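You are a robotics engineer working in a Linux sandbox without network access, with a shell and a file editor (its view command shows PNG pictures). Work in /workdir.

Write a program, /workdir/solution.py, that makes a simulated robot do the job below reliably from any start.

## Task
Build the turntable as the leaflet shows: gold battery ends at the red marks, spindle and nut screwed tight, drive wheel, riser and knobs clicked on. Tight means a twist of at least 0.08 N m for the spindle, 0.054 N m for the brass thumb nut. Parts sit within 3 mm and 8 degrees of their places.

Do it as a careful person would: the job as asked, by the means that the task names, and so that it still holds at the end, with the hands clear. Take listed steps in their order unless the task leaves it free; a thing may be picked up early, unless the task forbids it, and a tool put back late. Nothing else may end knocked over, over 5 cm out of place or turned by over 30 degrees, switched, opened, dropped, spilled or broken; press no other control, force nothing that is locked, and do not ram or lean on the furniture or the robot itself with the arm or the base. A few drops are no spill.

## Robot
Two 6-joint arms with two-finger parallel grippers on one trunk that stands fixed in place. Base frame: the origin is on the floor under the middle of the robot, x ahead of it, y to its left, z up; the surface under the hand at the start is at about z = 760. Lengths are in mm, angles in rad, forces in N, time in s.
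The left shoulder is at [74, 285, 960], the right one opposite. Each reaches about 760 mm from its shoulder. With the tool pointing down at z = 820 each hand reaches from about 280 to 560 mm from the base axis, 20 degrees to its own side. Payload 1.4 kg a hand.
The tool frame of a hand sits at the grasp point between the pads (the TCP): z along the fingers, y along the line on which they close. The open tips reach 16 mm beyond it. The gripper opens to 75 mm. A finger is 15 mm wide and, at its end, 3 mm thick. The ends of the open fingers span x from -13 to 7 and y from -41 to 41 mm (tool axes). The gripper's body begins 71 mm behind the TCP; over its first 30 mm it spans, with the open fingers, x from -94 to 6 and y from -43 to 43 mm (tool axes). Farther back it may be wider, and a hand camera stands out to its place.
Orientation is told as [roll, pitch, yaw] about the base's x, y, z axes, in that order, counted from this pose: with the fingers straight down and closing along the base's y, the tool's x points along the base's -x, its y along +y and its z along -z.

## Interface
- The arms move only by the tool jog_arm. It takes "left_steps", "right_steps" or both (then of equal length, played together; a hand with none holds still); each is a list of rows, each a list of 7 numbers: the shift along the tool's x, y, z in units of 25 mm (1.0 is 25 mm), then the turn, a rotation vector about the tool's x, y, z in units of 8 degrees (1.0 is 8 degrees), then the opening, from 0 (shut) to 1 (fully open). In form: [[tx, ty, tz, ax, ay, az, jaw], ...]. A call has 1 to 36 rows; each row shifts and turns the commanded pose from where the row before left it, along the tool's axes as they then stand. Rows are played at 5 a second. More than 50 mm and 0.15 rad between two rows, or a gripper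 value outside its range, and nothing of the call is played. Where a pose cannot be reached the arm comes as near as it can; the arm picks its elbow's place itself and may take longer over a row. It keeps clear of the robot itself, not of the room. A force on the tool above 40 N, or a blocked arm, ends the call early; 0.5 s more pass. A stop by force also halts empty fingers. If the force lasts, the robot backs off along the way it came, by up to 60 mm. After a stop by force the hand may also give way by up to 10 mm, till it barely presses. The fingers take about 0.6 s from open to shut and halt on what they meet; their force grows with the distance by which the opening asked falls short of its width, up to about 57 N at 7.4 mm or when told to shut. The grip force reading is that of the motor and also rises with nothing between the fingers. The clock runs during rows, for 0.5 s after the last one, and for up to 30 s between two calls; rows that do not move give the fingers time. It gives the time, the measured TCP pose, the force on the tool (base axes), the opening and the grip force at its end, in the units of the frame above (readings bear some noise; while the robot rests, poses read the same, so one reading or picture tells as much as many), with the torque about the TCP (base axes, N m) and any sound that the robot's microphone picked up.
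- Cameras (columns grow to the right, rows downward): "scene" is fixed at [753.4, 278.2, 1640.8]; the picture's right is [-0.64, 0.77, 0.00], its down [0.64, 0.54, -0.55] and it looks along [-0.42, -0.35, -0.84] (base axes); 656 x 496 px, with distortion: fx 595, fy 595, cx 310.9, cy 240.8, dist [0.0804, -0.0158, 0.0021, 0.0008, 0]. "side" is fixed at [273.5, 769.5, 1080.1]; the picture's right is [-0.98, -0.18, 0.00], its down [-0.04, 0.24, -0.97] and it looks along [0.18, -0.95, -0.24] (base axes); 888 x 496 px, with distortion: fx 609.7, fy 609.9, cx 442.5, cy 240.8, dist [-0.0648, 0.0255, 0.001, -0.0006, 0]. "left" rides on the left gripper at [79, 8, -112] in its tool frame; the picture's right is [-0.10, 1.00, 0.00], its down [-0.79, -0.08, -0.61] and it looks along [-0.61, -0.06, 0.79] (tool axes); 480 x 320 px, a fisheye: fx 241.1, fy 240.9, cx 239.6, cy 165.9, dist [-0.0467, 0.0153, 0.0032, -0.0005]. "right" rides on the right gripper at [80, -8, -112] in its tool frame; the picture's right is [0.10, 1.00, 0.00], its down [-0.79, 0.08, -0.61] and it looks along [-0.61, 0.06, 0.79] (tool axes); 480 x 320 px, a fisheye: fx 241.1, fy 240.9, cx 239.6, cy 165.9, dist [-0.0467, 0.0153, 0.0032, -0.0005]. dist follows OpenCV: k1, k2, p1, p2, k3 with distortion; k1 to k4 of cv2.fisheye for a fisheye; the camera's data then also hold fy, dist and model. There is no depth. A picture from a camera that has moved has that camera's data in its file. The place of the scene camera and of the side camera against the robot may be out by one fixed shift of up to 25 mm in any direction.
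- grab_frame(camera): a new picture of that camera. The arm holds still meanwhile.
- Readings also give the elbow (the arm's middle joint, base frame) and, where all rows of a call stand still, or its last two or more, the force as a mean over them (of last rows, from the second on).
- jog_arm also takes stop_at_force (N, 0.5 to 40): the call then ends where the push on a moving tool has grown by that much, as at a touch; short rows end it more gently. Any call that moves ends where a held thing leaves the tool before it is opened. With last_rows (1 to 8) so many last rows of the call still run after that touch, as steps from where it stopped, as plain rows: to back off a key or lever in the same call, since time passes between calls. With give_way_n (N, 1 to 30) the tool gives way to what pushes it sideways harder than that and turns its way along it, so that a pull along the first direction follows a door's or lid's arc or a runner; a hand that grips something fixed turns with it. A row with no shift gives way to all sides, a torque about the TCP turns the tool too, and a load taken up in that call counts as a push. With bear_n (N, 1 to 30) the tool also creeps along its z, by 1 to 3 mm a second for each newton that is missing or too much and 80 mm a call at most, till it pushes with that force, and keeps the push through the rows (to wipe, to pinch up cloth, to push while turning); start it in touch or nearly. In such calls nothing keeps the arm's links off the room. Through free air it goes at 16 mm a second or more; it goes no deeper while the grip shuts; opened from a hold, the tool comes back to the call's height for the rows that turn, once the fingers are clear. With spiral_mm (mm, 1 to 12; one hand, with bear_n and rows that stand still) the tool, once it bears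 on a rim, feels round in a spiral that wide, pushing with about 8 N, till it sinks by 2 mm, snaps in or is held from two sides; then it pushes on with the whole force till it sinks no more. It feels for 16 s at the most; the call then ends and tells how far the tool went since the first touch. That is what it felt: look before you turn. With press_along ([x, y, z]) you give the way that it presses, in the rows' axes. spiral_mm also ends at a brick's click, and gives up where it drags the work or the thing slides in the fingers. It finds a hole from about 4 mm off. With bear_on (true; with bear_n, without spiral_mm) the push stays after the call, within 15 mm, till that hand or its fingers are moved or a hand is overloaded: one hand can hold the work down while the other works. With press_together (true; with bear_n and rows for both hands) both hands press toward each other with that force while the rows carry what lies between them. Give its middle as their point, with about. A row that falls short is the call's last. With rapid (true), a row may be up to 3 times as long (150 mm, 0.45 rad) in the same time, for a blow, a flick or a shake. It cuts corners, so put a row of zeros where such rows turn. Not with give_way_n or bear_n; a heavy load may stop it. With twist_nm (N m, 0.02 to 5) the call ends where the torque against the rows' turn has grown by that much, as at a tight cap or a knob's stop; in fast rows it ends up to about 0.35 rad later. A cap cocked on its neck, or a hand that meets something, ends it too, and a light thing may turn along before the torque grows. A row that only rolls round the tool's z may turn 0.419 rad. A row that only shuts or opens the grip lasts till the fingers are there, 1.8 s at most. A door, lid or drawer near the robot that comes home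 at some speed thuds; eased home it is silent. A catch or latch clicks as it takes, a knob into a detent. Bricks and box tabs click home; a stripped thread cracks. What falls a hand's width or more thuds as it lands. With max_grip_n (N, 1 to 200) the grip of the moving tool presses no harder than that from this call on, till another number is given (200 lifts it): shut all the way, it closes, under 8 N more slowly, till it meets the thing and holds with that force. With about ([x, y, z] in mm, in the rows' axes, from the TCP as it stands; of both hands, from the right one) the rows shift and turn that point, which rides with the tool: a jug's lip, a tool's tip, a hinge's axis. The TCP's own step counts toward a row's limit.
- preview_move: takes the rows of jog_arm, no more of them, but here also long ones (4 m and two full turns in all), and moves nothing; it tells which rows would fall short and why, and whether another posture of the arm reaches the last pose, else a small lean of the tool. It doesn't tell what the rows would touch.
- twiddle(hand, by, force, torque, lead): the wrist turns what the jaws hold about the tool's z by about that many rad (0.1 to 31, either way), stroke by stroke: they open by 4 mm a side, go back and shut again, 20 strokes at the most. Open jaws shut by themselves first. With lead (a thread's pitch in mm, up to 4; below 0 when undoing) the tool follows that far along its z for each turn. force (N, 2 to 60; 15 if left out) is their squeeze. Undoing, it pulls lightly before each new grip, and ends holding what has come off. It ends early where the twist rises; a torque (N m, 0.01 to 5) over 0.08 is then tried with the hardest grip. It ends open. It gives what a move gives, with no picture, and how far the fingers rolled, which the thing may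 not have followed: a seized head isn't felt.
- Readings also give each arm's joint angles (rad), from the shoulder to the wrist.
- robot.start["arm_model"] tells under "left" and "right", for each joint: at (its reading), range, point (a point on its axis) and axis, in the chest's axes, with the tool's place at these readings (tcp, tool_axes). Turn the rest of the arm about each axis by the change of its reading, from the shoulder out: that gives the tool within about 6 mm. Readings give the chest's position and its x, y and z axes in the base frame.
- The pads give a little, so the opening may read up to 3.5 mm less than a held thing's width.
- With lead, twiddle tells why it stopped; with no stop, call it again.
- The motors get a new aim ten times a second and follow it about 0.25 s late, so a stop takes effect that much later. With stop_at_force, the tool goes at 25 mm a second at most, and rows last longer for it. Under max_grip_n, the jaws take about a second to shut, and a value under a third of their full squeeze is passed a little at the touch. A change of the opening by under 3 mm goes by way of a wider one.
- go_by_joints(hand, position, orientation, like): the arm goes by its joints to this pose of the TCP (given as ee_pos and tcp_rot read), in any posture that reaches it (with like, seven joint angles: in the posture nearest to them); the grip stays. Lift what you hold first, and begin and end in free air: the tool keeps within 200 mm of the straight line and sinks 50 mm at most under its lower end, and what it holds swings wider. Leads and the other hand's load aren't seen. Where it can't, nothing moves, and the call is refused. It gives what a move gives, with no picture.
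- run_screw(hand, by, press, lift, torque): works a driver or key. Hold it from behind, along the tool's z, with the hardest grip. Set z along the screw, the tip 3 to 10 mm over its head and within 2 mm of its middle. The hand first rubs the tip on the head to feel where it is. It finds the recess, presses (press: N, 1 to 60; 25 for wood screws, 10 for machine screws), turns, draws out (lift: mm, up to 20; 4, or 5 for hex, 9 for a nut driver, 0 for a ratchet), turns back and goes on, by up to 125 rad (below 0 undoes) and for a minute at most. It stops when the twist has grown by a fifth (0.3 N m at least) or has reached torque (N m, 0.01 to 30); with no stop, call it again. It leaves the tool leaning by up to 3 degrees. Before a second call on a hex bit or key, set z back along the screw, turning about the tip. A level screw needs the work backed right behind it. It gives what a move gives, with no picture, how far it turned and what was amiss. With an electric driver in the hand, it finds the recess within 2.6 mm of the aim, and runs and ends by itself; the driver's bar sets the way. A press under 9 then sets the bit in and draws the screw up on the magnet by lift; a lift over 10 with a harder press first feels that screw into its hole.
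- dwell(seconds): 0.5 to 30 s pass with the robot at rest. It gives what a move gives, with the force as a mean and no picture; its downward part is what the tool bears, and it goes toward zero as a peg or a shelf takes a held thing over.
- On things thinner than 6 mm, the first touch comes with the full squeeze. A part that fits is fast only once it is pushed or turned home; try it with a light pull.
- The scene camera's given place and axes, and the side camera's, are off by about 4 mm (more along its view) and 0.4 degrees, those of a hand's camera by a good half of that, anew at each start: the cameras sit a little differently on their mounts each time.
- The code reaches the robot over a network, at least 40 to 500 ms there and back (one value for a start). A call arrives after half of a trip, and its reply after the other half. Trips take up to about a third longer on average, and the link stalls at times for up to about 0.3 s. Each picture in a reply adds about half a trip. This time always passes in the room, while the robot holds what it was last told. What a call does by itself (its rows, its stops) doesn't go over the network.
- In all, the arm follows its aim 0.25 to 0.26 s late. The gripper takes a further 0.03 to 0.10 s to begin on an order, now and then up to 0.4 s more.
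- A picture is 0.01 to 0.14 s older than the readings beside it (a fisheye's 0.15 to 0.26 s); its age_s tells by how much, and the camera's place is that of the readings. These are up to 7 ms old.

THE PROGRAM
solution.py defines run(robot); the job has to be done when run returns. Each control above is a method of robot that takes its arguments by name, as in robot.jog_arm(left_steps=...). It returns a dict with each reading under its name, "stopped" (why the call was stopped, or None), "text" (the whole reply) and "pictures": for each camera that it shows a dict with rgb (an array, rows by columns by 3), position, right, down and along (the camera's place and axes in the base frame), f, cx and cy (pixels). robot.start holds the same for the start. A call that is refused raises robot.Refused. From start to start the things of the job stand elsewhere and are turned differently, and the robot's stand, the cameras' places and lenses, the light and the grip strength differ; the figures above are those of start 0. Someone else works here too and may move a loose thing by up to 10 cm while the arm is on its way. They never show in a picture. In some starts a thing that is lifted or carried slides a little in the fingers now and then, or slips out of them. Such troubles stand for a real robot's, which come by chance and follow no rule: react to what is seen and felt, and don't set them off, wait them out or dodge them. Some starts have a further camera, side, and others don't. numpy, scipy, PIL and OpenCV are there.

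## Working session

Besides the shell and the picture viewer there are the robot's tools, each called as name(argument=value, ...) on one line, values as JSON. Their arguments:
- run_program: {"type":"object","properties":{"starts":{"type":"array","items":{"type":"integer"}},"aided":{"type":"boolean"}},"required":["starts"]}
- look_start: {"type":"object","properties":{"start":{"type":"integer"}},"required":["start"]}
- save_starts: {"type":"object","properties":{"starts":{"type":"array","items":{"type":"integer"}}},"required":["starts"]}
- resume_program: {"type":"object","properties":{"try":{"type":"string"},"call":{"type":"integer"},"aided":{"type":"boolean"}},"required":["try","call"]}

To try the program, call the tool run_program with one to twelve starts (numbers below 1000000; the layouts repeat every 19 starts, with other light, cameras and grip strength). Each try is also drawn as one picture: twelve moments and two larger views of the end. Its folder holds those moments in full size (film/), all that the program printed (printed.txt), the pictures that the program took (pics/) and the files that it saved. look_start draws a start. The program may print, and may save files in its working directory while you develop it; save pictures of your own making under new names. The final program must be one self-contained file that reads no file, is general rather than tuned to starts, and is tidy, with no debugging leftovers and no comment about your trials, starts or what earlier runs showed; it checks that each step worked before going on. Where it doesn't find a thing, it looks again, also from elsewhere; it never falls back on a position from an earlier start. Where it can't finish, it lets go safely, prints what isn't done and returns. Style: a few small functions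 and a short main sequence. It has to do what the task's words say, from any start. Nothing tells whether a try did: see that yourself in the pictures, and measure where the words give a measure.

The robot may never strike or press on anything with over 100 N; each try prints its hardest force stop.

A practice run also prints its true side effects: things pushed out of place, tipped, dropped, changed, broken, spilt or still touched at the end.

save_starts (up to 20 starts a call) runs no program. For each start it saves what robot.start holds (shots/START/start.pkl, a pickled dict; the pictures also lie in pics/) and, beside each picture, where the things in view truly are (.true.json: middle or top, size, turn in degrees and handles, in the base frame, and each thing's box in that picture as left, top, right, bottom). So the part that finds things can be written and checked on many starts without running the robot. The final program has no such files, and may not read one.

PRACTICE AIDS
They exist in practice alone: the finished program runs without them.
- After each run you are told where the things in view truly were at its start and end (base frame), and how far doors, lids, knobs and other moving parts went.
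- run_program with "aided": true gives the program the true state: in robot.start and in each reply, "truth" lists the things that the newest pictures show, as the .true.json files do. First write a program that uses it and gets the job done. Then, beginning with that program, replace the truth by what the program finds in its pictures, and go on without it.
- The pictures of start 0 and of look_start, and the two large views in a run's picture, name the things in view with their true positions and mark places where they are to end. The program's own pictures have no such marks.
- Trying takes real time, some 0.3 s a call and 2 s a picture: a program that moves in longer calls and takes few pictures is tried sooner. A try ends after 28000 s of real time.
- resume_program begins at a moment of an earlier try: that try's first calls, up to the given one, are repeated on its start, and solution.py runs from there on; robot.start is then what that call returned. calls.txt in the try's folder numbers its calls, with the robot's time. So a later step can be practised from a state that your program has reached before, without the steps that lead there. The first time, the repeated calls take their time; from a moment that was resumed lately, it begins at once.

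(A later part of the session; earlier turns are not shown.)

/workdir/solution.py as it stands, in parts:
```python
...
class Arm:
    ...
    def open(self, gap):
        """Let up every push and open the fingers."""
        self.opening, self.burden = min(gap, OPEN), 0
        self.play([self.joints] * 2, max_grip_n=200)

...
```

run_program(starts=[438,439,440,444,448,449,451,452,453,455])

```text
start 438: the program ran to its end; ended at 1313 s after 701 calls; force stops 0; side effects: none; picture: runs/038_start438/film.png
truly, at the start (base frame, mm): roller middle [482.0, -92.0, 783.0], turned -90.0 degrees; roller middle [482.0, -148.0, 783.0], turned -90.0 degrees; roller middle [482.0, -204.0, 783.0], turned -90.0 degrees; roller middle [482.0, -260.0, 783.0], turned -90.0 degrees; battery middle [328.0, -91.0, 779.0], turned -90.0 degrees; battery middle [328.0, -143.0, 779.0], turned -90.0 degrees; circuit board middle [406.0, -262.0, 784.0], turned -90.0 degrees; motor middle [229.0, -94.0, 772.0], turned 18.0 degrees; ball bearing middle [308.0, 190.0, 780.0], turned -90.0 degrees; turntable platter middle [430.0, 260.0, 782.0], turned -90.0 degrees; spacer washer middle [308.0, 245.0, 779.0], turned -90.0 degrees; drive wheel middle [389.0, -145.0, 774.0], turned -56.0 degrees; spindle middle [375.0, -240.0, 799.0], turned -87.0 degrees; brass thumb nut middle [228.0, 144.0, 766.0], turned -74.0 degrees; display riser middle [236.0, 315.0, 777.0], turned 77.0 degrees; control knob middle [270.0, -225.0, 767.0], turned 142.0 degrees
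truly, at the end (base frame, mm): roller middle [458.0, 90.0, 797.0], turned -46.0 degrees; roller middle [376.0, 90.0, 797.0], turned 45.0 degrees; roller middle [458.0, 8.0, 797.0], turned -135.0 degrees; roller middle [376.0, 8.0, 797.0], turned -45.0 degrees; battery middle [417.0, 86.0, 786.0], turned 90.0 degrees; battery middle [417.0, 13.0, 786.0], turned -90.0 degrees; circuit board middle [365.0, 49.0, 793.0], turned -91.0 degrees; motor middle [476.0, 49.0, 791.0], turned -133.0 degrees; ball bearing middle [417.0, 49.0, 805.0], turned 167.0 degrees; turntable platter middle [417.0, 50.0, 812.0], turned -104.0 degrees; spacer washer middle [417.0, 49.0, 827.0], turned -24.0 degrees; drive wheel middle [476.0, 49.0, 801.0], turned -38.0 degrees; spindle middle [417.0, 49.0, 810.0], turned 10.0 degrees; brass thumb nut middle [417.0, 49.0, 836.0], turned 0.0 degrees; display riser middle [417.0, 50.0, 831.0], turned -64.0 degrees; control knob middle [316.0, 74.0, 797.0], turned -65.0 degrees
The turntable is built.

start 439: the program ran to its end; ended at 1483 s after 1058 calls; force stops 0; side effects: none; picture: runs/038_start439/film.png
truly, at the start (base frame, mm): roller middle [482.0, -42.0, 783.0], turned -90.0 degrees; roller middle [482.0, -98.0, 783.0], turned -90.0 degrees; roller middle [482.0, -154.0, 783.0], turned -90.0 degrees; roller middle [482.0, -210.0, 783.0], turned -90.0 degrees; battery middle [328.0, -41.0, 779.0], turned -90.0 degrees; battery middle [328.0, -93.0, 779.0], turned -90.0 degrees; circuit board middle [406.0, -212.0, 784.0], turned -90.0 degrees; motor middle [233.0, -21.0, 772.0], turned 130.0 degrees; ball bearing middle [308.0, 240.0, 780.0], turned -90.0 degrees; turntable platter middle [430.0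, 310.0, 782.0], turned -90.0 degrees; spacer washer middle [308.0, 295.0, 779.0], turned -90.0 degrees; drive wheel middle [408.0, -97.0, 774.0], turned -90.0 degrees; spindle middle [408.0, -152.0, 801.0], turned -90.0 degrees; brass thumb nut middle [232.0, 267.0, 766.0], turned 10.0 degrees; display riser middle [289.0, 416.0, 786.0], turned -132.0 degrees; control knob middle [234.0, -117.0, 767.0], turned -170.0 degrees
truly, at the end (base frame, mm): roller middle [457.0, 141.0, 797.0], turned -45.0 degrees; roller middle [376.0, 141.0, 797.0], turned 45.0 degrees; roller middle [457.0, 59.0, 797.0], turned -135.0 degrees; roller middle [376.0, 59.0, 797.0], turned -44.0 degrees; battery middle [416.0, 136.0, 786.0], turned 90.0 degrees; battery middle [417.0, 64.0, 786.0], turned -90.0 degrees; circuit board middle [364.0, 100.0, 793.0], turned -90.0 degrees; motor middle [477.0, 100.0, 791.0], turned 1.0 degrees; ball bearing middle [417.0, 100.0, 805.0], turned 171.0 degrees; turntable platter middle [416.0, 100.0, 812.0], turned -130.0 degrees; spacer washer middle [416.0, 100.0, 827.0], turned 150.0 degrees; drive wheel middle [477.0, 100.0, 801.0], turned -78.0 degrees; spindle middle [417.0, 100.0, 810.0], turned -80.0 degrees; brass thumb nut middle [417.0, 100.0, 836.0], turned -99.0 degrees; display riser middle [416.0, 100.0, 831.0], turned 78.0 degrees; control knob middle [316.0, 76.0, 797.0], turned 60.0 degrees
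The turntable is built.

start 440: the program ran to its end; ended at 1551 s after 765 calls; force stops 0; side effects: none; picture: runs/038_start440/film.png
truly, at the start (base frame, mm): roller middle [482.0, 8.0, 783.0], turned -90.0 degrees; roller middle [482.0, -48.0, 783.0], turned -90.0 degrees; roller middle [482.0, -104.0, 783.0], turned -90.0 degrees; roller middle [482.0, -160.0, 783.0], turned -90.0 degrees; battery middle [328.0, 9.0, 779.0], turned -90.0 degrees; battery middle [328.0, -43.0, 779.0], turned -90.0 degrees; circuit board middle [406.0, -162.0, 784.0], turned -90.0 degrees; motor middle [413.0, -258.0, 772.0], turned 170.0 degrees; ball bearing middle [308.0, 290.0, 780.0], turned -90.0 degrees; turntable platter middle [432.0, 369.0, 782.0], turned 19.0 degrees; spacer washer middle [308.0, 345.0, 779.0], turned -90.0 degrees; drive wheel middle [435.0, -41.0, 774.0], turned -18.0 degrees; spindle middle [408.0, -102.0, 801.0], turned -90.0 degrees; brass thumb nut middle [222.0, 295.0, 766.0], turned -24.0 degrees; display riser middle [242.0, 408.0, 777.0], turned 64.0 degrees; control knob middle [241.0, -132.0, 767.0], turned 166.0 degrees
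truly, at the end (base frame, mm): roller middle [457.0, 191.0, 797.0], turned -45.0 degrees; roller middle [375.0, 191.0, 797.0], turned -135.0 degrees; roller middle [458.0, 109.0, 797.0], turned -135.0 degrees; roller middle [375.0, 108.0, 797.0], turned -45.0 degrees; battery middle [416.0, 186.0, 786.0], turned 90.0 degrees; battery middle [416.0, 114.0, 786.0], turned -90.0 degrees; circuit board middle [365.0, 150.0, 793.0], turned -90.0 degrees; motor middle [476.0, 150.0, 791.0], turned -90.0 degrees; ball bearing middle [416.0, 150.0, 805.0], turned -30.0 degrees; turntable platter middle [416.0, 150.0, 812.0], turned -11.0 degrees; spacer washer middle [416.0, 150.0, 827.0], turned -31.0 degrees; drive wheel middle [476.0, 150.0, 801.0], turned 41.0 degrees; spindle middle [416.0, 150.0, 810.0], turned -70.0 degrees; brass thumb nut middle [416.0, 150.0, 836.0], turned 26.0 degrees; display riser middle [416.0, 150.0, 831.0], turned 104.0 degrees; control knob middle [315.0, 126.0, 797.0], turned 26.0 degrees
The turntable is built.

start 444: the program ran to its end; ended at 1416 s after 872 calls; force stops 0; side effects: none; picture: runs/038_start444/film.png
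truly, at the start (base frame, mm): roller middle [482.0, 8.0, 783.0], turned -90.0 degrees; roller middle [482.0, -48.0, 783.0], turned -90.0 degrees; roller middle [482.0, -104.0, 783.0], turned -90.0 degrees; roller middle [482.0, -160.0, 783.0], turned -90.0 degrees; battery middle [328.0, 9.0, 779.0], turned -90.0 degrees; battery middle [328.0, -43.0, 779.0], turned -90.0 degrees; circuit board middle [406.0, -162.0, 784.0], turned -90.0 degrees; motor middle [327.0, -146.0, 781.0], turned 89.0 degrees; ball bearing middle [308.0, 290.0, 780.0], turned -90.0 degrees; turntable platter middle [430.0, 360.0, 782.0], turned -90.0 degrees; spacer washer middle [308.0, 345.0, 779.0], turned -90.0 degrees; drive wheel middle [410.0, -21.0, 774.0], turned -170.0 degrees; spindle middle [434.0, -57.0, 777.0], turned 142.0 degrees; brass thumb nut middle [258.0, 211.0, 766.0], turned -19.0 degrees; display riser middle [224.0, 410.0, 777.0], turned -71.0 degrees; control knob middle [371.0, -90.0, 776.0], turned -1.0 degrees
truly, at the end (base frame, mm): roller middle [457.0, 191.0, 797.0], turned -45.0 degrees; roller middle [376.0, 191.0, 797.0], turned -135.0 degrees; roller middle [457.0, 109.0, 797.0], turned -136.0 degrees; roller middle [376.0, 109.0, 797.0], turned -45.0 degrees; battery middle [416.0, 186.0, 786.0], turned 90.0 degrees; battery middle [416.0, 114.0, 786.0], turned -90.0 degrees; circuit board middle [365.0, 150.0, 793.0], turned -90.0 degrees; motor middle [476.0, 150.0, 791.0], turned 129.0 degrees; ball bearing middle [416.0, 150.0, 805.0], turned -36.0 degrees; turntable platter middle [416.0, 150.0, 812.0], turned -136.0 degrees; spacer washer middle [416.0, 150.0, 827.0], turned 143.0 degrees; drive wheel middle [476.0, 150.0, 801.0],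 turned -150.0 degrees; spindle middle [416.0, 150.0, 810.0], turned 131.0 degrees; brass thumb nut middle [416.0, 150.0, 836.0], turned 65.0 degrees; display riser middle [416.0, 150.0, 831.0], turned -31.0 degrees; control knob middle [315.0, 174.0, 797.0], turned 50.0 degrees
The turntable is built.

start 448: the program ran to its end; ended at 1421 s after 780 calls; force stops 0; side effects: none; picture: runs/038_start448/film.png
truly, at the start (base frame, mm): roller middle [532.0, -42.0, 783.0], turned -90.0 degrees; roller middle [532.0, -98.0, 783.0], turned -90.0 degrees; roller middle [532.0, -154.0, 783.0], turned -90.0 degrees; roller middle [532.0, -210.0, 783.0], turned -90.0 degrees; battery middle [378.0, -41.0, 779.0], turned -90.0 degrees; battery middle [378.0, -93.0, 779.0], turned -90.0 degrees; circuit board middle [456.0, -212.0, 784.0], turned -90.0 degrees; motor middle [278.0, -107.0, 772.0], turned -35.0 degrees; ball bearing middle [358.0, 240.0, 780.0], turned -90.0 degrees; turntable platter middle [480.0, 310.0, 782.0], turned -90.0 degrees; spacer washer middle [358.0, 295.0, 779.0], turned -90.0 degrees; drive wheel middle [458.0, -97.0, 774.0], turned -90.0 degrees; spindle middle [489.0, -172.0, 799.0], turned -90.0 degrees; brass thumb nut middle [288.0, 300.0, 766.0], turned -139.0 degrees; display riser middle [424.0, 436.0, 786.0], turned 81.0 degrees; control knob middle [401.0, -147.0, 776.0], turned 122.0 degrees
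truly, at the end (base frame, mm): roller middle [507.0, 142.0, 797.0], turned -45.0 degrees; roller middle [425.0, 142.0, 797.0], turned 45.0 degrees; roller middle [507.0, 60.0, 797.0], turned -135.0 degrees; roller middle [425.0, 60.0, 797.0], turned -45.0 degrees; battery middle [466.0, 137.0, 786.0], turned 90.0 degrees; battery middle [466.0, 65.0, 786.0], turned -90.0 degrees; circuit board middle [414.0, 100.0, 793.0], turned -90.0 degrees; motor middle [526.0, 101.0, 791.0], turned 15.0 degrees; ball bearing middle [466.0, 101.0, 805.0], turned -20.0 degrees; turntable platter middle [466.0, 101.0, 812.0], turned -110.0 degrees; spacer washer middle [466.0, 101.0, 827.0], turned -30.0 degrees; drive wheel middle [526.0, 101.0, 801.0], turned -62.0 degrees; spindle middle [466.0, 101.0, 810.0], turned -90.0 degrees; brass thumb nut middle [466.0, 101.0, 836.0], turned 100.0 degrees; display riser middle [466.0, 101.0, 831.0], turned 11.0 degrees; control knob middle [365.0, 125.0, 797.0], turned 162.0 degrees
The turntable is built.

start 449: the program ran to its end; ended at 1317 s after 650 calls; force stops 0; side effects: none; picture: runs/038_start449/film.png
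truly, at the start (base frame, mm): roller middle [432.0, 8.0, 783.0], turned -90.0 degrees; roller middle [432.0, -48.0, 783.0], turned -90.0 degrees; roller middle [432.0, -104.0, 783.0], turned -90.0 degrees; roller middle [432.0, -160.0, 783.0], turned -90.0 degrees; battery middle [278.0, 9.0, 779.0], turned -90.0 degrees; battery middle [278.0, -43.0, 779.0], turned -90.0 degrees; circuit board middle [356.0, -162.0, 784.0], turned -90.0 degrees; motor middle [193.0, 136.0, 772.0], turned -86.0 degrees; ball bearing middle [258.0, 290.0, 780.0], turned -90.0 degrees; turntable platter middle [380.0, 360.0, 782.0], turned -90.0 degrees; spacer washer middle [258.0, 345.0, 779.0], turned -90.0 degrees; drive wheel middle [380.0, -59.0, 774.0], turned -59.0 degrees; spindle middle [327.0, -129.0, 799.0], turned -14.0 degrees; brass thumb nut middle [185.0, 442.0, 766.0], turned 69.0 degrees; display riser middle [327.0, 550.0, 777.0], turned 29.0 degrees; control knob middle [184.0, -80.0, 767.0], turned -48.0 degrees
truly, at the end (base frame, mm): roller middle [408.0, 191.0, 797.0], turned -45.0 degrees; roller middle [326.0, 191.0, 797.0], turned -134.0 degrees; roller middle [408.0, 110.0, 797.0], turned -135.0 degrees; roller middle [326.0, 109.0, 797.0], turned -45.0 degrees; battery middle [366.0, 187.0, 786.0], turned 90.0 degrees; battery middle [367.0, 115.0, 786.0], turned -90.0 degrees; circuit board middle [314.0, 150.0, 793.0], turned -90.0 degrees; ball bearing middle [367.0, 151.0, 805.0], turned -40.0 degrees; turntable platter middle [367.0, 151.0, 812.0], turned -60.0 degrees; spacer washer middle [366.0, 151.0, 827.0], turned -51.0 degrees; drive wheel middle [427.0, 151.0, 801.0], turned 160.0 degrees; spindle middle [367.0, 150.0, 810.0],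 turned -14.0 degrees; brass thumb nut middle [367.0, 150.0, 836.0], turned 85.0 degrees; display riser middle [367.0, 151.0, 831.0], turned -61.0 degrees; control knob middle [266.0, 126.0, 797.0], turned 92.0 degrees; control knob middle [266.0, 174.0, 797.0], turned 161.0 degrees
The turntable is built.

start 451: the program ran to its end; ended at 1527 s after 856 calls; force stops 0; side effects: none; picture: runs/038_start451/film.png
truly, at the start (base frame, mm): roller middle [582.0, 8.0, 783.0], turned -90.0 degrees; roller middle [582.0, -48.0, 783.0], turned -90.0 degrees; roller middle [582.0, -104.0, 783.0], turned -90.0 degrees; roller middle [582.0, -160.0, 783.0], turned -90.0 degrees; battery middle [428.0, 9.0, 779.0], turned -90.0 degrees; battery middle [428.0, -43.0, 779.0], turned -90.0 degrees; circuit board middle [506.0, -162.0, 784.0], turned -90.0 degrees; motor middle [331.0, -239.0, 772.0], turned 78.0 degrees; ball bearing middle [408.0, 290.0, 780.0], turned -90.0 degrees; turntable platter middle [530.0, 360.0, 782.0], turned -90.0 degrees; spacer washer middle [408.0, 345.0, 779.0], turned -90.0 degrees; drive wheel middle [493.0, -21.0, 774.0], turned -83.0 degrees; spindle middle [476.0, -102.0, 799.0], turned -94.0 degrees; brass thumb nut middle [343.0, 235.0, 766.0], turned -176.0 degrees; display riser middle [346.0, 486.0, 777.0], turned -40.0 degrees; control knob middle [354.0, -89.0, 767.0], turned 72.0 degrees
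truly, at the end (base frame, mm): roller middle [558.0, 191.0, 797.0], turned -45.0 degrees; roller middle [476.0, 190.0, 797.0], turned 45.0 degrees; roller middle [557.0, 109.0, 797.0], turned -135.0 degrees; roller middle [476.0, 109.0, 797.0], turned -44.0 degrees; battery middle [516.0, 186.0, 786.0], turned 90.0 degrees; battery middle [516.0, 114.0, 786.0], turned -90.0 degrees; circuit board middle [464.0, 149.0, 793.0], turned -90.0 degrees; motor middle [576.0, 150.0, 791.0], turned 109.0 degrees; ball bearing middle [517.0, 150.0, 805.0], turned -131.0 degrees; turntable platter middle [516.0, 150.0, 812.0], turned -132.0 degrees; spacer washer middle [516.0, 150.0, 827.0], turned -42.0 degrees; drive wheel middle [576.0, 150.0, 801.0], turned -64.0 degrees; spindle middle [517.0, 150.0, 810.0], turned -63.0 degrees; brass thumb nut middle [517.0, 150.0, 836.0], turned -106.0 degrees; display riser middle [516.0, 150.0, 831.0], turned -20.0 degrees; control knob middle [416.0, 126.0, 797.0], turned 111.0 degrees
The turntable is built.

start 452: the program ran to its end; ended at 1552 s after 921 calls; force stops 0; side effects: none; picture: runs/038_start452/film.png
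truly, at the start (base frame, mm): roller middle [482.0, -142.0, 783.0], turned -90.0 degrees; roller middle [482.0, -198.0, 783.0], turned -90.0 degrees; roller middle [482.0, -254.0, 783.0], turned -90.0 degrees; roller middle [482.0, -310.0, 783.0], turned -90.0 degrees; battery middle [328.0, -141.0, 779.0], turned -90.0 degrees; battery middle [328.0, -193.0, 779.0], turned -90.0 degrees; circuit board middle [406.0, -312.0, 784.0], turned -90.0 degrees; motor middle [226.0, -58.0, 772.0], turned 159.0 degrees; ball bearing middle [308.0, 140.0, 780.0], turned -90.0 degrees; turntable platter middle [430.0, 210.0, 782.0], turned -90.0 degrees; spacer washer middle [308.0, 195.0, 779.0], turned -90.0 degrees; drive wheel middle [435.0, -197.0, 774.0], turned 18.0 degrees; spindle middle [408.0, -252.0, 801.0], turned -90.0 degrees; brass thumb nut middle [266.0, 259.0, 766.0], turned -131.0 degrees; display riser middle [259.0, 392.0, 777.0], turned 58.0 degrees; control knob middle [370.0, -226.0, 776.0], turned 127.0 degrees
truly, at the end (base frame, mm): roller middle [457.0, 41.0, 797.0], turned -45.0 degrees; roller middle [376.0, 41.0, 797.0], turned -135.0 degrees; roller middle [458.0, -41.0, 797.0], turned -135.0 degrees; roller middle [376.0, -41.0, 797.0], turned -45.0 degrees; battery middle [417.0, 36.0, 786.0], turned 90.0 degrees; battery middle [417.0, -36.0, 786.0], turned -90.0 degrees; circuit board middle [365.0, 0.0, 793.0], turned -90.0 degrees; motor middle [477.0, 0.0, 791.0], turned -141.0 degrees; ball bearing middle [417.0, 0.0, 805.0], turned 107.0 degrees; turntable platter middle [417.0, 0.0, 812.0], turned -130.0 degrees; spacer washer middle [417.0, 0.0, 827.0], turned 140.0 degrees; drive wheel middle [477.0, 0.0, 801.0], turned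 19.0 degrees; spindle middle [417.0, 0.0, 810.0], turned -91.0 degrees; brass thumb nut middle [417.0, 0.0, 836.0], turned 90.0 degrees; display riser middle [417.0, 0.0, 831.0], turned -112.0 degrees; control knob middle [316.0, -24.0, 797.0], turned -53.0 degrees
The turntable is built.

start 453: the program ran to its end; ended at 1594 s after 929 calls; force stops 0; side effects: none; picture: runs/038_start453/film.png
truly, at the start (base frame, mm): roller middle [532.0, -42.0, 783.0], turned -90.0 degrees; roller middle [532.0, -98.0, 783.0], turned -90.0 degrees; roller middle [532.0, -154.0, 783.0], turned -90.0 degrees; roller middle [532.0, -210.0, 783.0], turned -90.0 degrees; battery middle [378.0, -41.0, 779.0], turned -90.0 degrees; battery middle [378.0, -93.0, 779.0], turned -90.0 degrees; circuit board middle [456.0, -212.0, 784.0], turned -90.0 degrees; motor middle [284.0, -224.0, 772.0], turned 175.0 degrees; ball bearing middle [358.0, 240.0, 780.0], turned -90.0 degrees; turntable platter middle [480.0, 310.0, 782.0], turned -90.0 degrees; spacer washer middle [358.0, 295.0, 779.0], turned -90.0 degrees; drive wheel middle [472.0, -90.0, 774.0], turned -57.0 degrees; spindle middle [425.0, -173.0, 799.0], turned -5.0 degrees; brass thumb nut middle [278.0, 285.0, 766.0], turned -127.0 degrees; display riser middle [363.0, 467.0, 783.0], turned 62.0 degrees; control knob middle [282.0, -110.0, 767.0], turned -37.0 degrees
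truly, at the end (base frame, mm): roller middle [506.0, 141.0, 797.0], turned -45.0 degrees; roller middle [425.0, 141.0, 797.0], turned 45.0 degrees; roller middle [507.0, 60.0, 797.0], turned -135.0 degrees; roller middle [425.0, 59.0, 797.0], turned -45.0 degrees; battery middle [466.0, 136.0, 786.0], turned 90.0 degrees; battery middle [466.0, 65.0, 786.0], turned -90.0 degrees; circuit board middle [413.0, 100.0, 793.0], turned -90.0 degrees; motor middle [526.0, 101.0, 791.0], turned -146.0 degrees; ball bearing middle [466.0, 101.0, 805.0], turned -109.0 degrees; turntable platter middle [466.0, 100.0, 812.0], turned -121.0 degrees; spacer washer middle [466.0, 100.0, 827.0], turned -53.0 degrees; drive wheel middle [526.0, 101.0, 801.0], turned -36.0 degrees; spindle middle [466.0, 100.0, 810.0], turned 0.0 degrees; brass thumb nut middle [466.0, 100.0, 836.0], turned -97.0 degrees; display riser middle [466.0, 100.0, 831.0], turned -45.0 degrees; control knob middle [365.0, 76.0, 797.0], turned 173.0 degrees
The turntable is built.

start 455: the program ran to its end; ended at 1723 s after 971 calls; force stops 0; side effects: none; picture: runs/038_start455/film.png
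truly, at the start (base frame, mm): roller middle [532.0, -92.0, 783.0], turned -90.0 degrees; roller middle [532.0, -148.0, 783.0], turned -90.0 degrees; roller middle [532.0, -204.0, 783.0], turned -90.0 degrees; roller middle [532.0, -260.0, 783.0], turned -90.0 degrees; battery middle [378.0, -91.0, 779.0], turned -90.0 degrees; battery middle [378.0, -143.0, 779.0], turned -90.0 degrees; circuit board middle [456.0, -262.0, 784.0], turned -90.0 degrees; motor middle [300.0, -14.0, 772.0], turned 57.0 degrees; ball bearing middle [358.0, 190.0, 780.0], turned -90.0 degrees; turntable platter middle [432.0, 369.0, 782.0], turned 12.0 degrees; spacer washer middle [358.0, 245.0, 779.0], turned -90.0 degrees; drive wheel middle [475.0, -140.0, 774.0], turned 59.0 degrees; spindle middle [418.0, -196.0, 799.0], turned 106.0 degrees; brass thumb nut middle [292.0, 311.0, 766.0], turned 43.0 degrees; display riser middle [284.0, 441.0, 777.0], turned 96.0 degrees; control knob middle [333.0, -193.0, 776.0], turned -48.0 degrees
truly, at the end (base frame, mm): roller middle [507.0, 90.0, 797.0], turned -45.0 degrees; roller middle [425.0, 91.0, 797.0], turned 45.0 degrees; roller middle [507.0, 9.0, 797.0], turned -134.0 degrees; roller middle [425.0, 9.0, 797.0], turned -45.0 degrees; battery middle [466.0, 86.0, 786.0], turned 89.0 degrees; battery middle [467.0, 13.0, 786.0], turned -90.0 degrees; circuit board middle [415.0, 50.0, 793.0], turned -90.0 degrees; motor middle [526.0, 50.0, 791.0], turned 87.0 degrees; ball bearing middle [466.0, 50.0, 805.0], turned -71.0 degrees; turntable platter middle [466.0, 50.0, 812.0], turned -28.0 degrees; spacer washer middle [466.0, 50.0, 827.0], turned -30.0 degrees; drive wheel middle [526.0, 50.0, 801.0], turned 81.0 degrees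; spindle middle [466.0, 50.0, 810.0], turned 120.0 degrees; brass thumb nut middle [466.0, 50.0, 836.0], turned -87.0 degrees; display riser middle [466.0, 50.0, 831.0], turned 137.0 degrees; control knob middle [365.0, 74.0, 797.0], turned 132.0 degrees
The turntable is built.
```

```bash
cd /workdir; ls runs/038_start438/film; ls runs/038_start438/pics | tail -4; cat dev/pt.py; cat > dev/t106.py <<'E'
import glob,re
for d in sorted(glob.glob('/workdir/runs/038_*'))+['/workdir/runs/036_start434']:
    L=[l.split() for l in open(d+'/calls.txt') if l[0].isdigit()][:1100]; S=[]; pic=0
    for l in L:
        c={'jog_arm':'j','go_by_joints':'b','grab_frame':'P','dwell':'d'}[l[3]]; pic+=c=='P'
        if c=='d': continue
        if c=='P' and S and S[-1][0]=='P': S.pop()
        S.append((c,int(l[0]),pic,l[1]))
    s=''.join(x[0] for x in S)
    print(d[-3:],'looks in a row:',[(S[m.start()][1:3],m.group().count('P')) for m in re.finditer(r'(j+P){5,}',s)])
    print('    stop-like:',[(S[m.start()][1:3],m.group()) for m in re.finditer(r'Pj+bjjj+PjP',s) if m.group().startswith('Pjj') or s[m.start()-2:m.start()] in('bj',)])
E
python dev/t106.py
```

```text
00_0s.png
01_33s.png
02_105s.png
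03_156s.png
04_224s.png
05_314s.png
06_433s.png
07_595s.png
08_824s.png
09_966s.png
10_1133s.png
11_1313s.png
751_left.json
751_left.png
753_left.json
753_left.png
"""tile pics of a run: pt.py run first last [cols] [scale]"""
import sys,glob,cv2,numpy as np,os
d=glob.glob('/workdir/runs/*'+sys.argv[1])[0]; a,b=int(sys.argv[2]),int(sys.argv[3]); c=int(sys.argv[4]) if len(sys.argv)>4 else 4; s=float(sys.argv[5]) if len(sys.argv)>5 else 1
F=sorted((int(os.path.basename(f).split('_')[0]),f) for f in glob.glob(d+'/pics/*.png')); I=[]
for n,f in F:
    if a<=n<=b:
        im=cv2.resize(cv2.imread(f),(int(480*s),int(320*s))); cv2.putText(im,os.path.basename(f)[:-4],(4,16),0,.55,(0,255,255),1); I.append(im)
I+=[0*I[0]]*(-len(I)%c); cv2.imwrite('/workdir/v/a.png',np.vstack([np.hstack(I[i:i+c]) for i in range(0,len(I),c)]))
438 looks in a row: [((7, 4), 18), ((61, 22), 5), ((228, 54), 5), ((299, 70), 5), ((427, 93), 5), ((469, 102), 5)]
    stop-like: []
439 looks in a row: [((7, 4), 18), ((632, 167), 9)]
    stop-like: []
440 looks in a row: [((7, 4), 18), ((318, 80), 9), ((516, 126), 7), ((545, 134), 7), ((593, 144), 7)]
    stop-like: []
444 looks in a row: [((7, 4), 16), ((263, 65), 5), ((551, 122), 5)]
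    stop-like: []
448 looks in a row: [((7, 4), 18), ((497, 121), 5), ((699, 160), 5)]
    stop-like: []
449 looks in a row: [((7, 4), 18), ((146, 40), 5), ((415, 92), 8), ((466, 105), 5)]
    stop-like: []
451 looks in a row: [((7, 4), 18), ((468, 85), 6), ((548, 99), 6), ((810, 145), 7)]
    stop-like: [((577, 106), 'PjjbjjjPjP')]
452 looks in a row: [((7, 4), 19), ((252, 67), 5), ((575, 138), 5)]
    stop-like: []
453 looks in a row: [((7, 4), 22), ((592, 138), 5), ((718, 169), 10), ((831, 202), 5)]
    stop-like: []
455 looks in a row: [((7, 4), 20), ((181, 43), 12), ((260, 63), 5), ((287, 71), 5), ((344, 81), 7), ((513, 116), 6), ((569, 131), 5), ((786, 166), 7), ((825, 178), 7)]
    stop-like: []
434 looks in a row: [((7, 4), 24), ((160, 46), 5), ((378, 83), 8), ((523, 111), 8), ((555, 120), 7), ((809, 147), 5), ((1016, 162), 5)]
    stop-like: [((519, 111), 'PjjbjjjPjP')]
```

```bash
cd /workdir; cat > dev/t107.py <<'E'
import glob,cv2,numpy as np,os
def pics(s): return [f for n,f in sorted((int(os.path.basename(f).split('_')[0]),f) for f in glob.glob('/workdir/runs/038_start%d/pics/*.png'%s)) if n>0]
def tile(I,c,out):
    I+=[0*I[0]]*(-len(I)%c); cv2.imwrite(out,np.vstack([np.hstack(I[i:i+c]) for i in range(0,len(I),c)]))
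def im(f,t,w): x=cv2.resize(cv2.imread(f),(w,w*2//3),interpolation=cv2.INTER_AREA); x=(x*min(2.2,105/x.mean())).clip(0,255).astype(np.uint8); cv2.putText(x,t,(4,16),0,.5,(0,255,255),1); return x
S=[438,439,440,444,448,449,451,452,453,455]
tile([im(pics(s)[-1],str(s),420) for s in S],4,'/workdir/v/a.png')
def seq(s,p0,before,n):
    L=[l.split()[3] for l in open('/workdir/runs/038_start%d/calls.txt'%s) if l[0].isdigit()]; K=[]; pic=0; last=None
    for c in L:
        if c=='dwell': continue
        if c=='grab_frame':
            pic+=1
            if last==c: K.pop()
            K.append(pic)
        last=c
    i=max(j for j,k in enumerate(K) if k<=p0); F=pics(s)
    return [im(F[k-1],'%d/%d'%(s,k),250) for k in K[i-before:i-before+n]]
E=[(439,167),(440,80),(440,126),(440,134),(440,144),(449,92),(451,85),(451,99),(451,106),(451,145),(453,169),(455,43),(455,81),(455,116),(455,166),(455,178)]
tile(sum((seq(s,p,0,8) for s,p in E[:8]),[]),8,'/workdir/v/b.png')
tile(sum((seq(s,p,0,8) for s,p in E[8:]),[]),8,'/workdir/v/c.png')
E
python dev/t107.py
```

```text
(no output)
```

View /workdir/v/a.png

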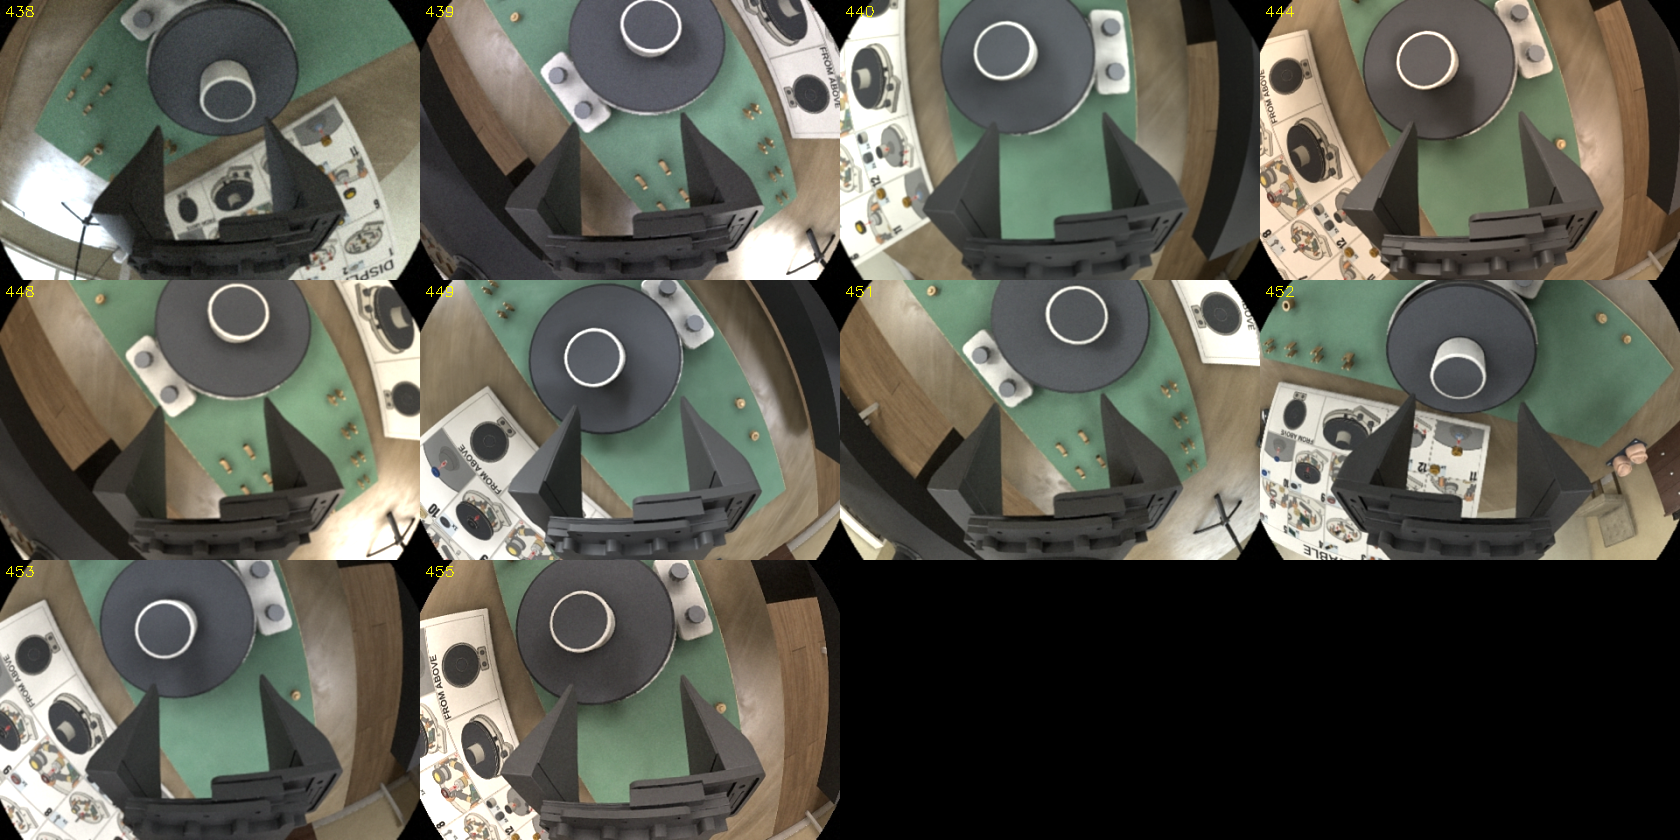

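View /workdir/v/b.png

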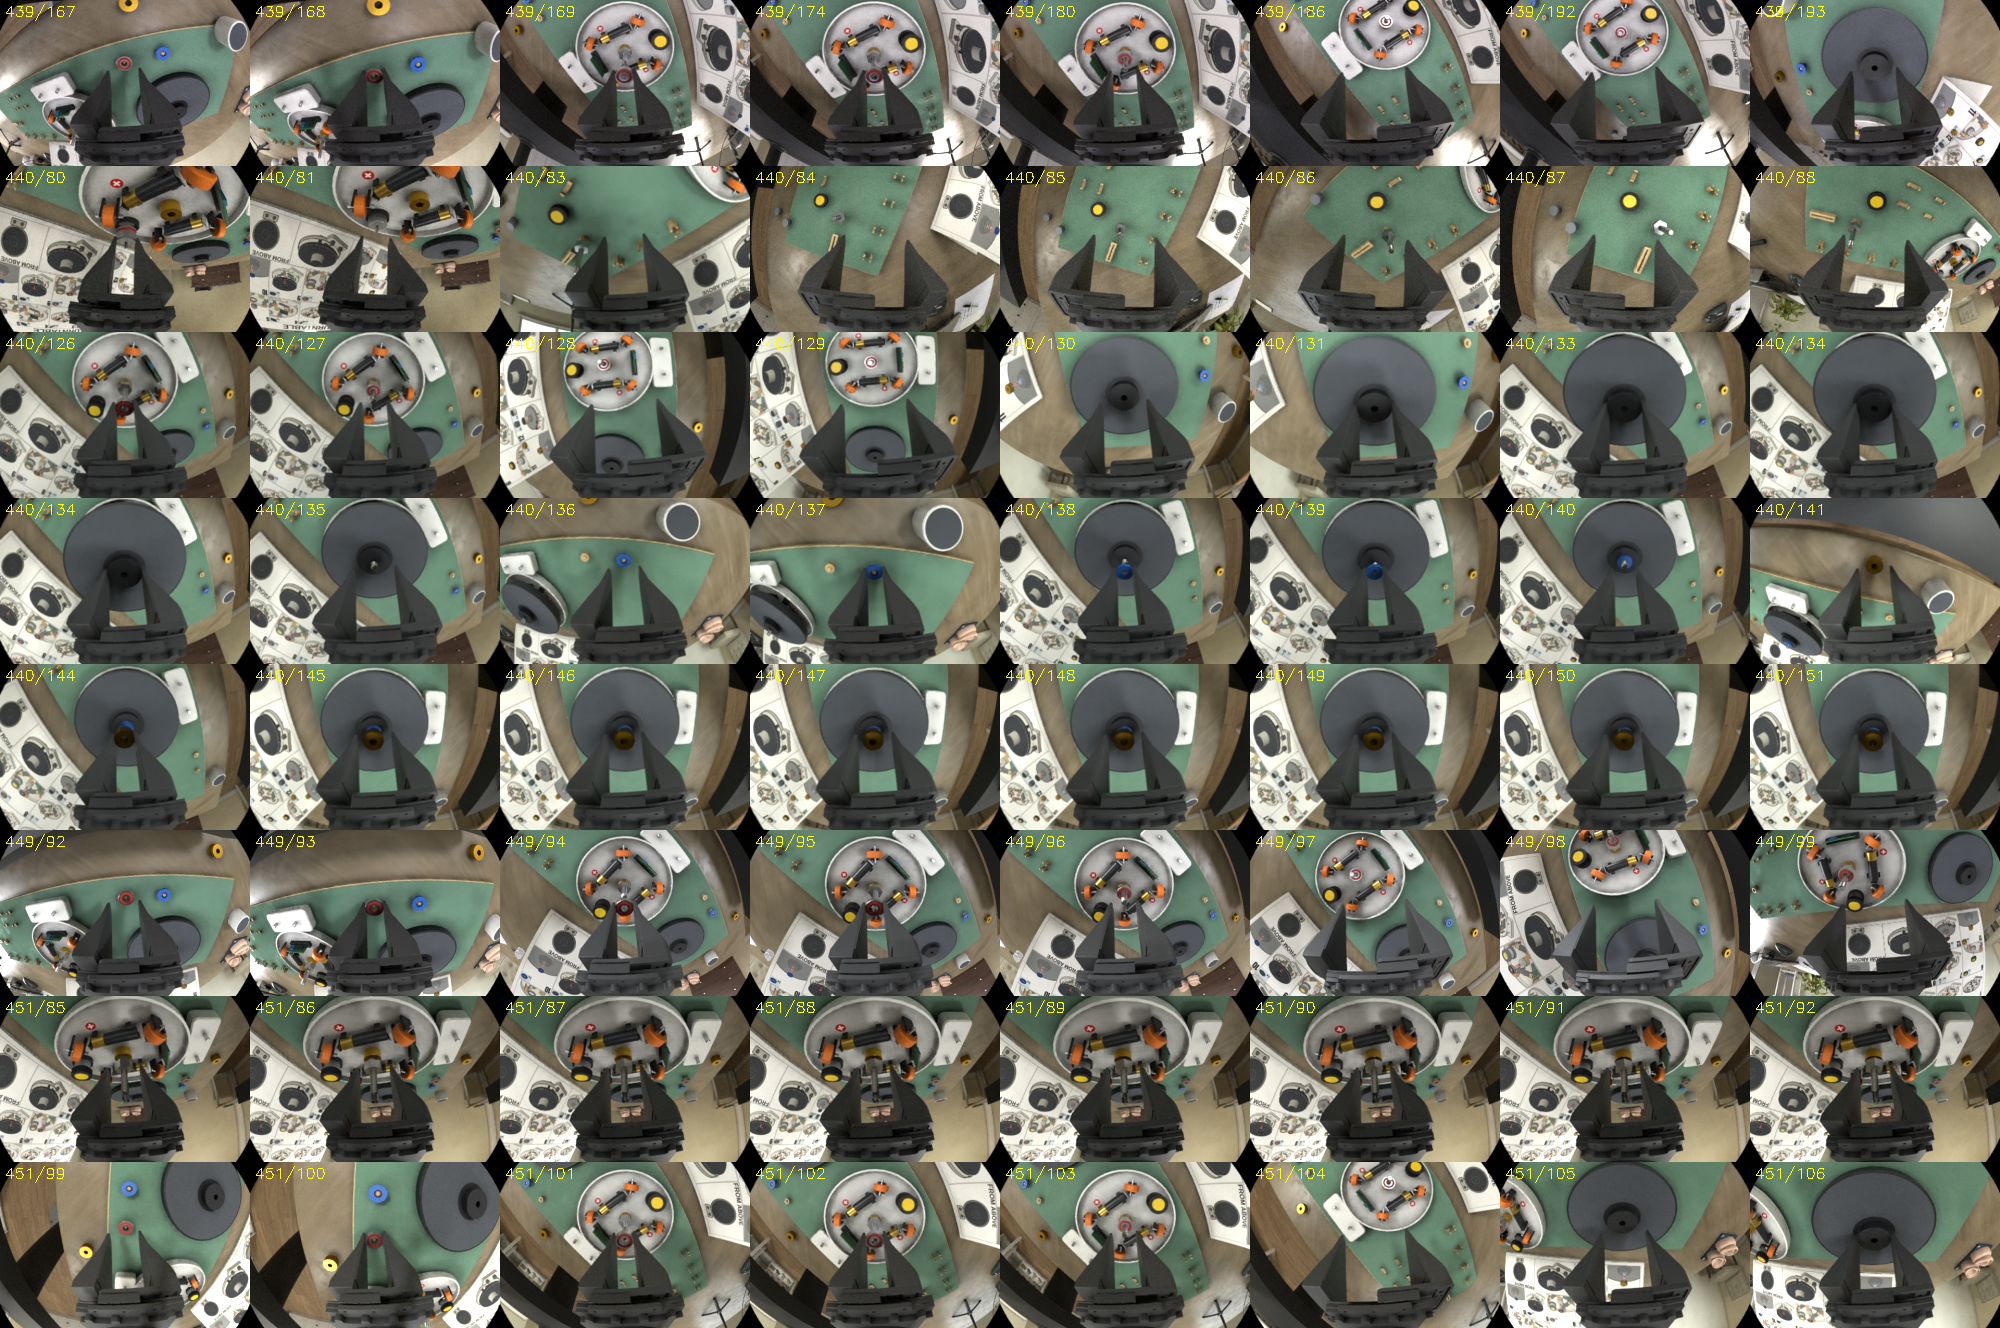

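View /workdir/v/c.png

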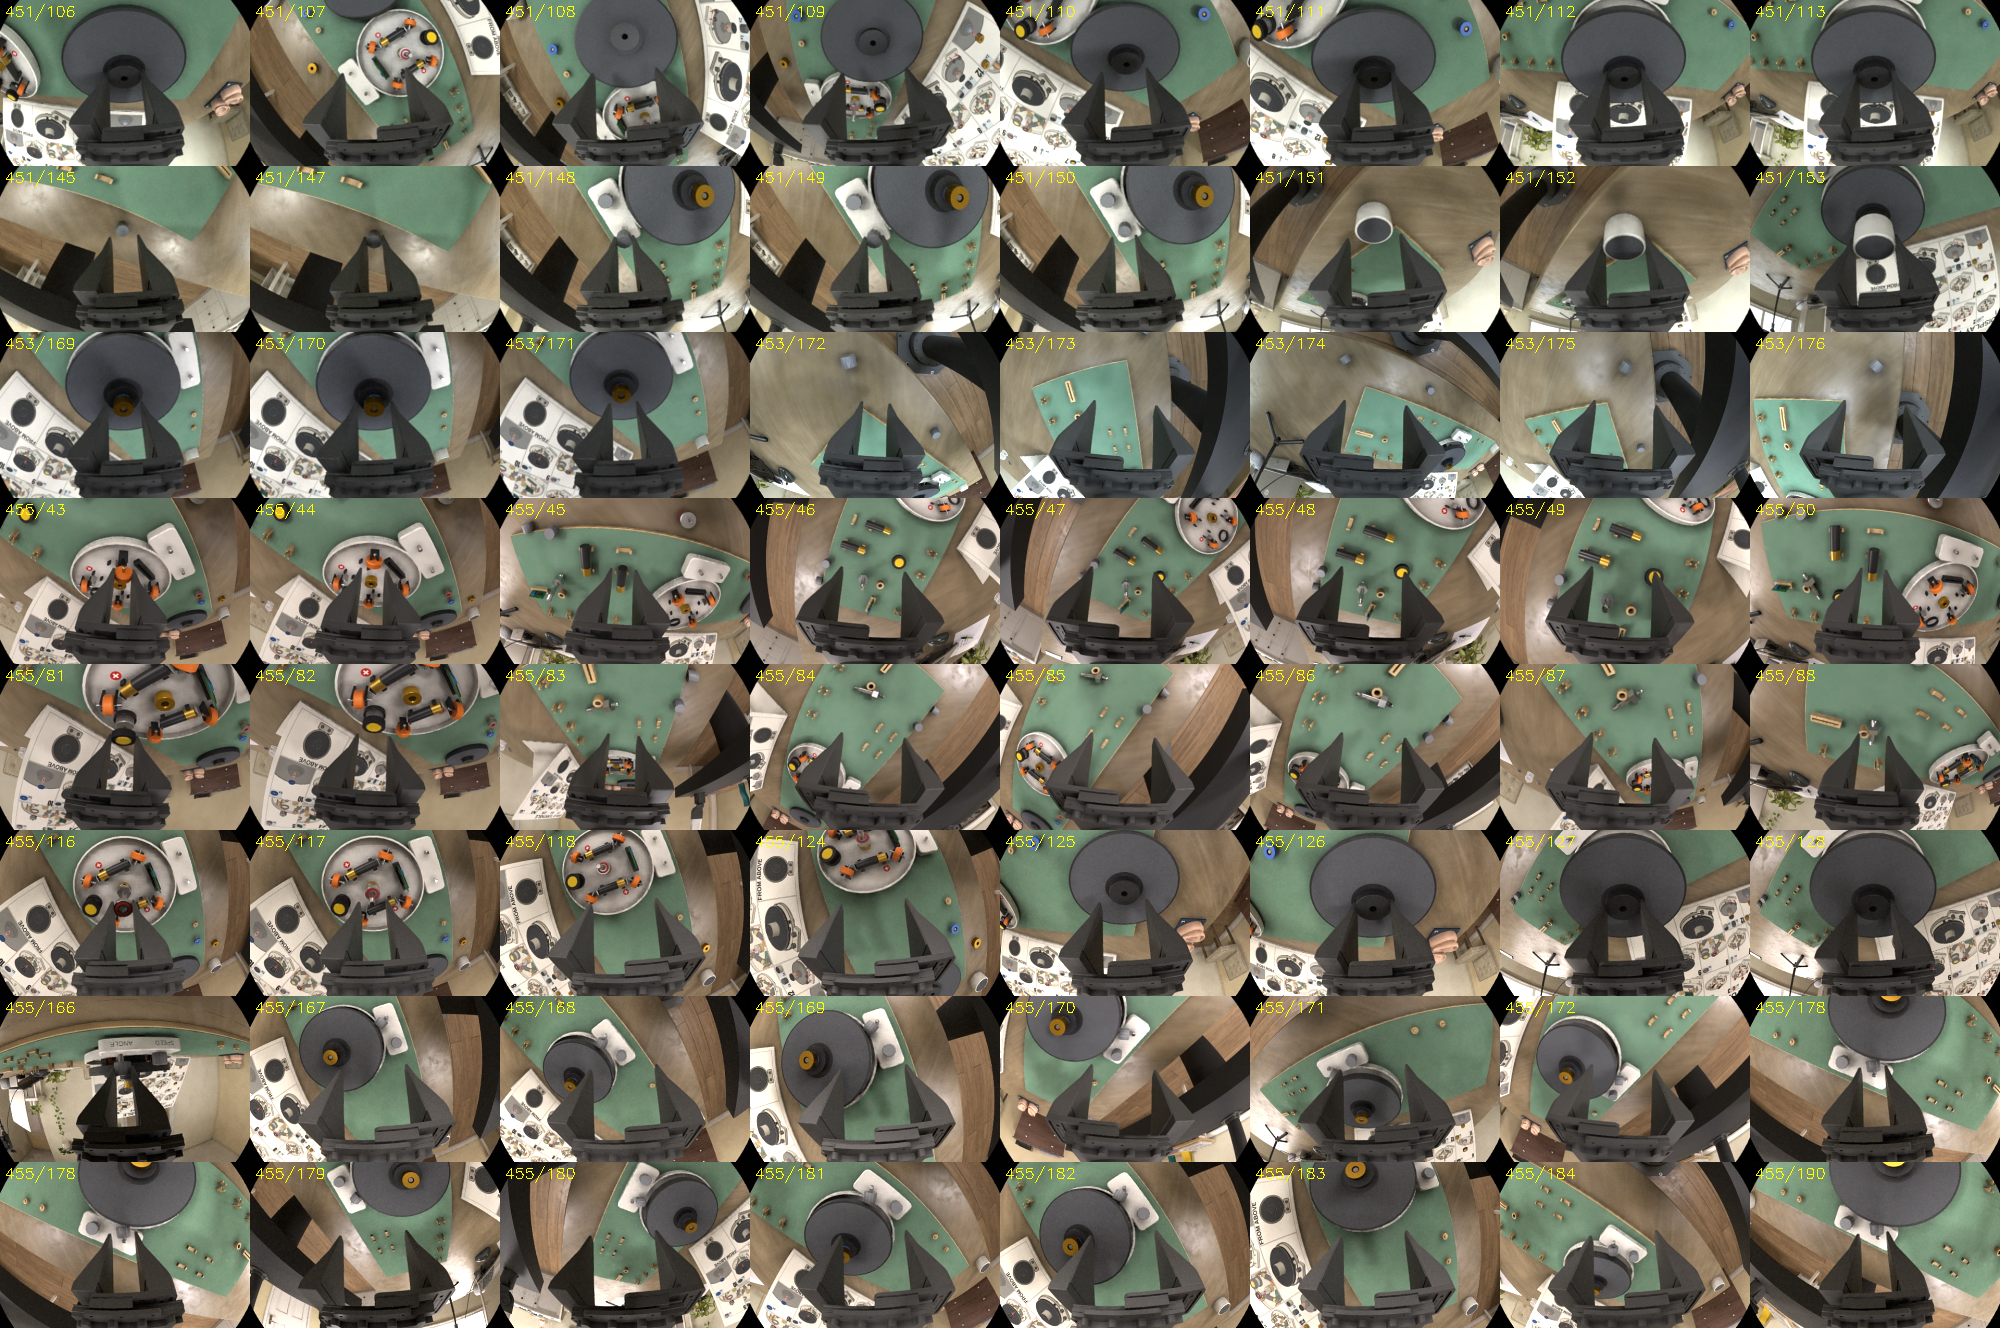

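```bash
cd /workdir; cat > dev/t108.py <<'E'
exec(open('/workdir/dev/t107.py').read().split('S=[438')[0])
def some(s,K,w=330): F=pics(s); return [im(F[k-1],'%d/%d'%(s,k),w) for k in K]
tile(some(455,[50,51,53,55,57,59,61,63,64,65,66,67,68,69,70,71,73,75,77,78,79,80,83,86]),6,'/workdir/v/b.png')
n=len(pics(438)); m=len(pics(452))
tile(some(455,range(160,166))+some(440,[83,88,89,90,91,92])+some(438,[n-6,n-5,n-4])+some(452,[m-7,m-6,m-5]),6,'/workdir/v/c.png')
E
python dev/t108.py; sed -n 762,792p runs/038_start455/calls.txt | awk '{printf "%s:%s:%s ",$1,$2,substr($4,1,2)}'
```

```text
762:1392.6:jo 763:1392.7:gr 764:1394.1:jo 765:1394.9:go 766:1395.7:go 767:1395.8:gr 768:1397.1:go 769:1397.9:go 770:1398.6:go 771:1399.4:go 772:1400.2:go 773:1401.0:go 774:1401.7:go 775:1403.3:jo 776:1404.3:jo 777:1405.1:jo 778:1406.2:jo 779:1407.0:go 780:1407.8:jo 781:1408.8:jo 782:1409.6:go 783:1410.4:jo 784:1411.4:jo 785:1412.2:go 786:1413.1:jo 787:1414.5:jo 788:1419.5:jo 789:1419.5:gr 790:1421.2:jo 791:1421.3:gr 792:1427.3:jo 
```

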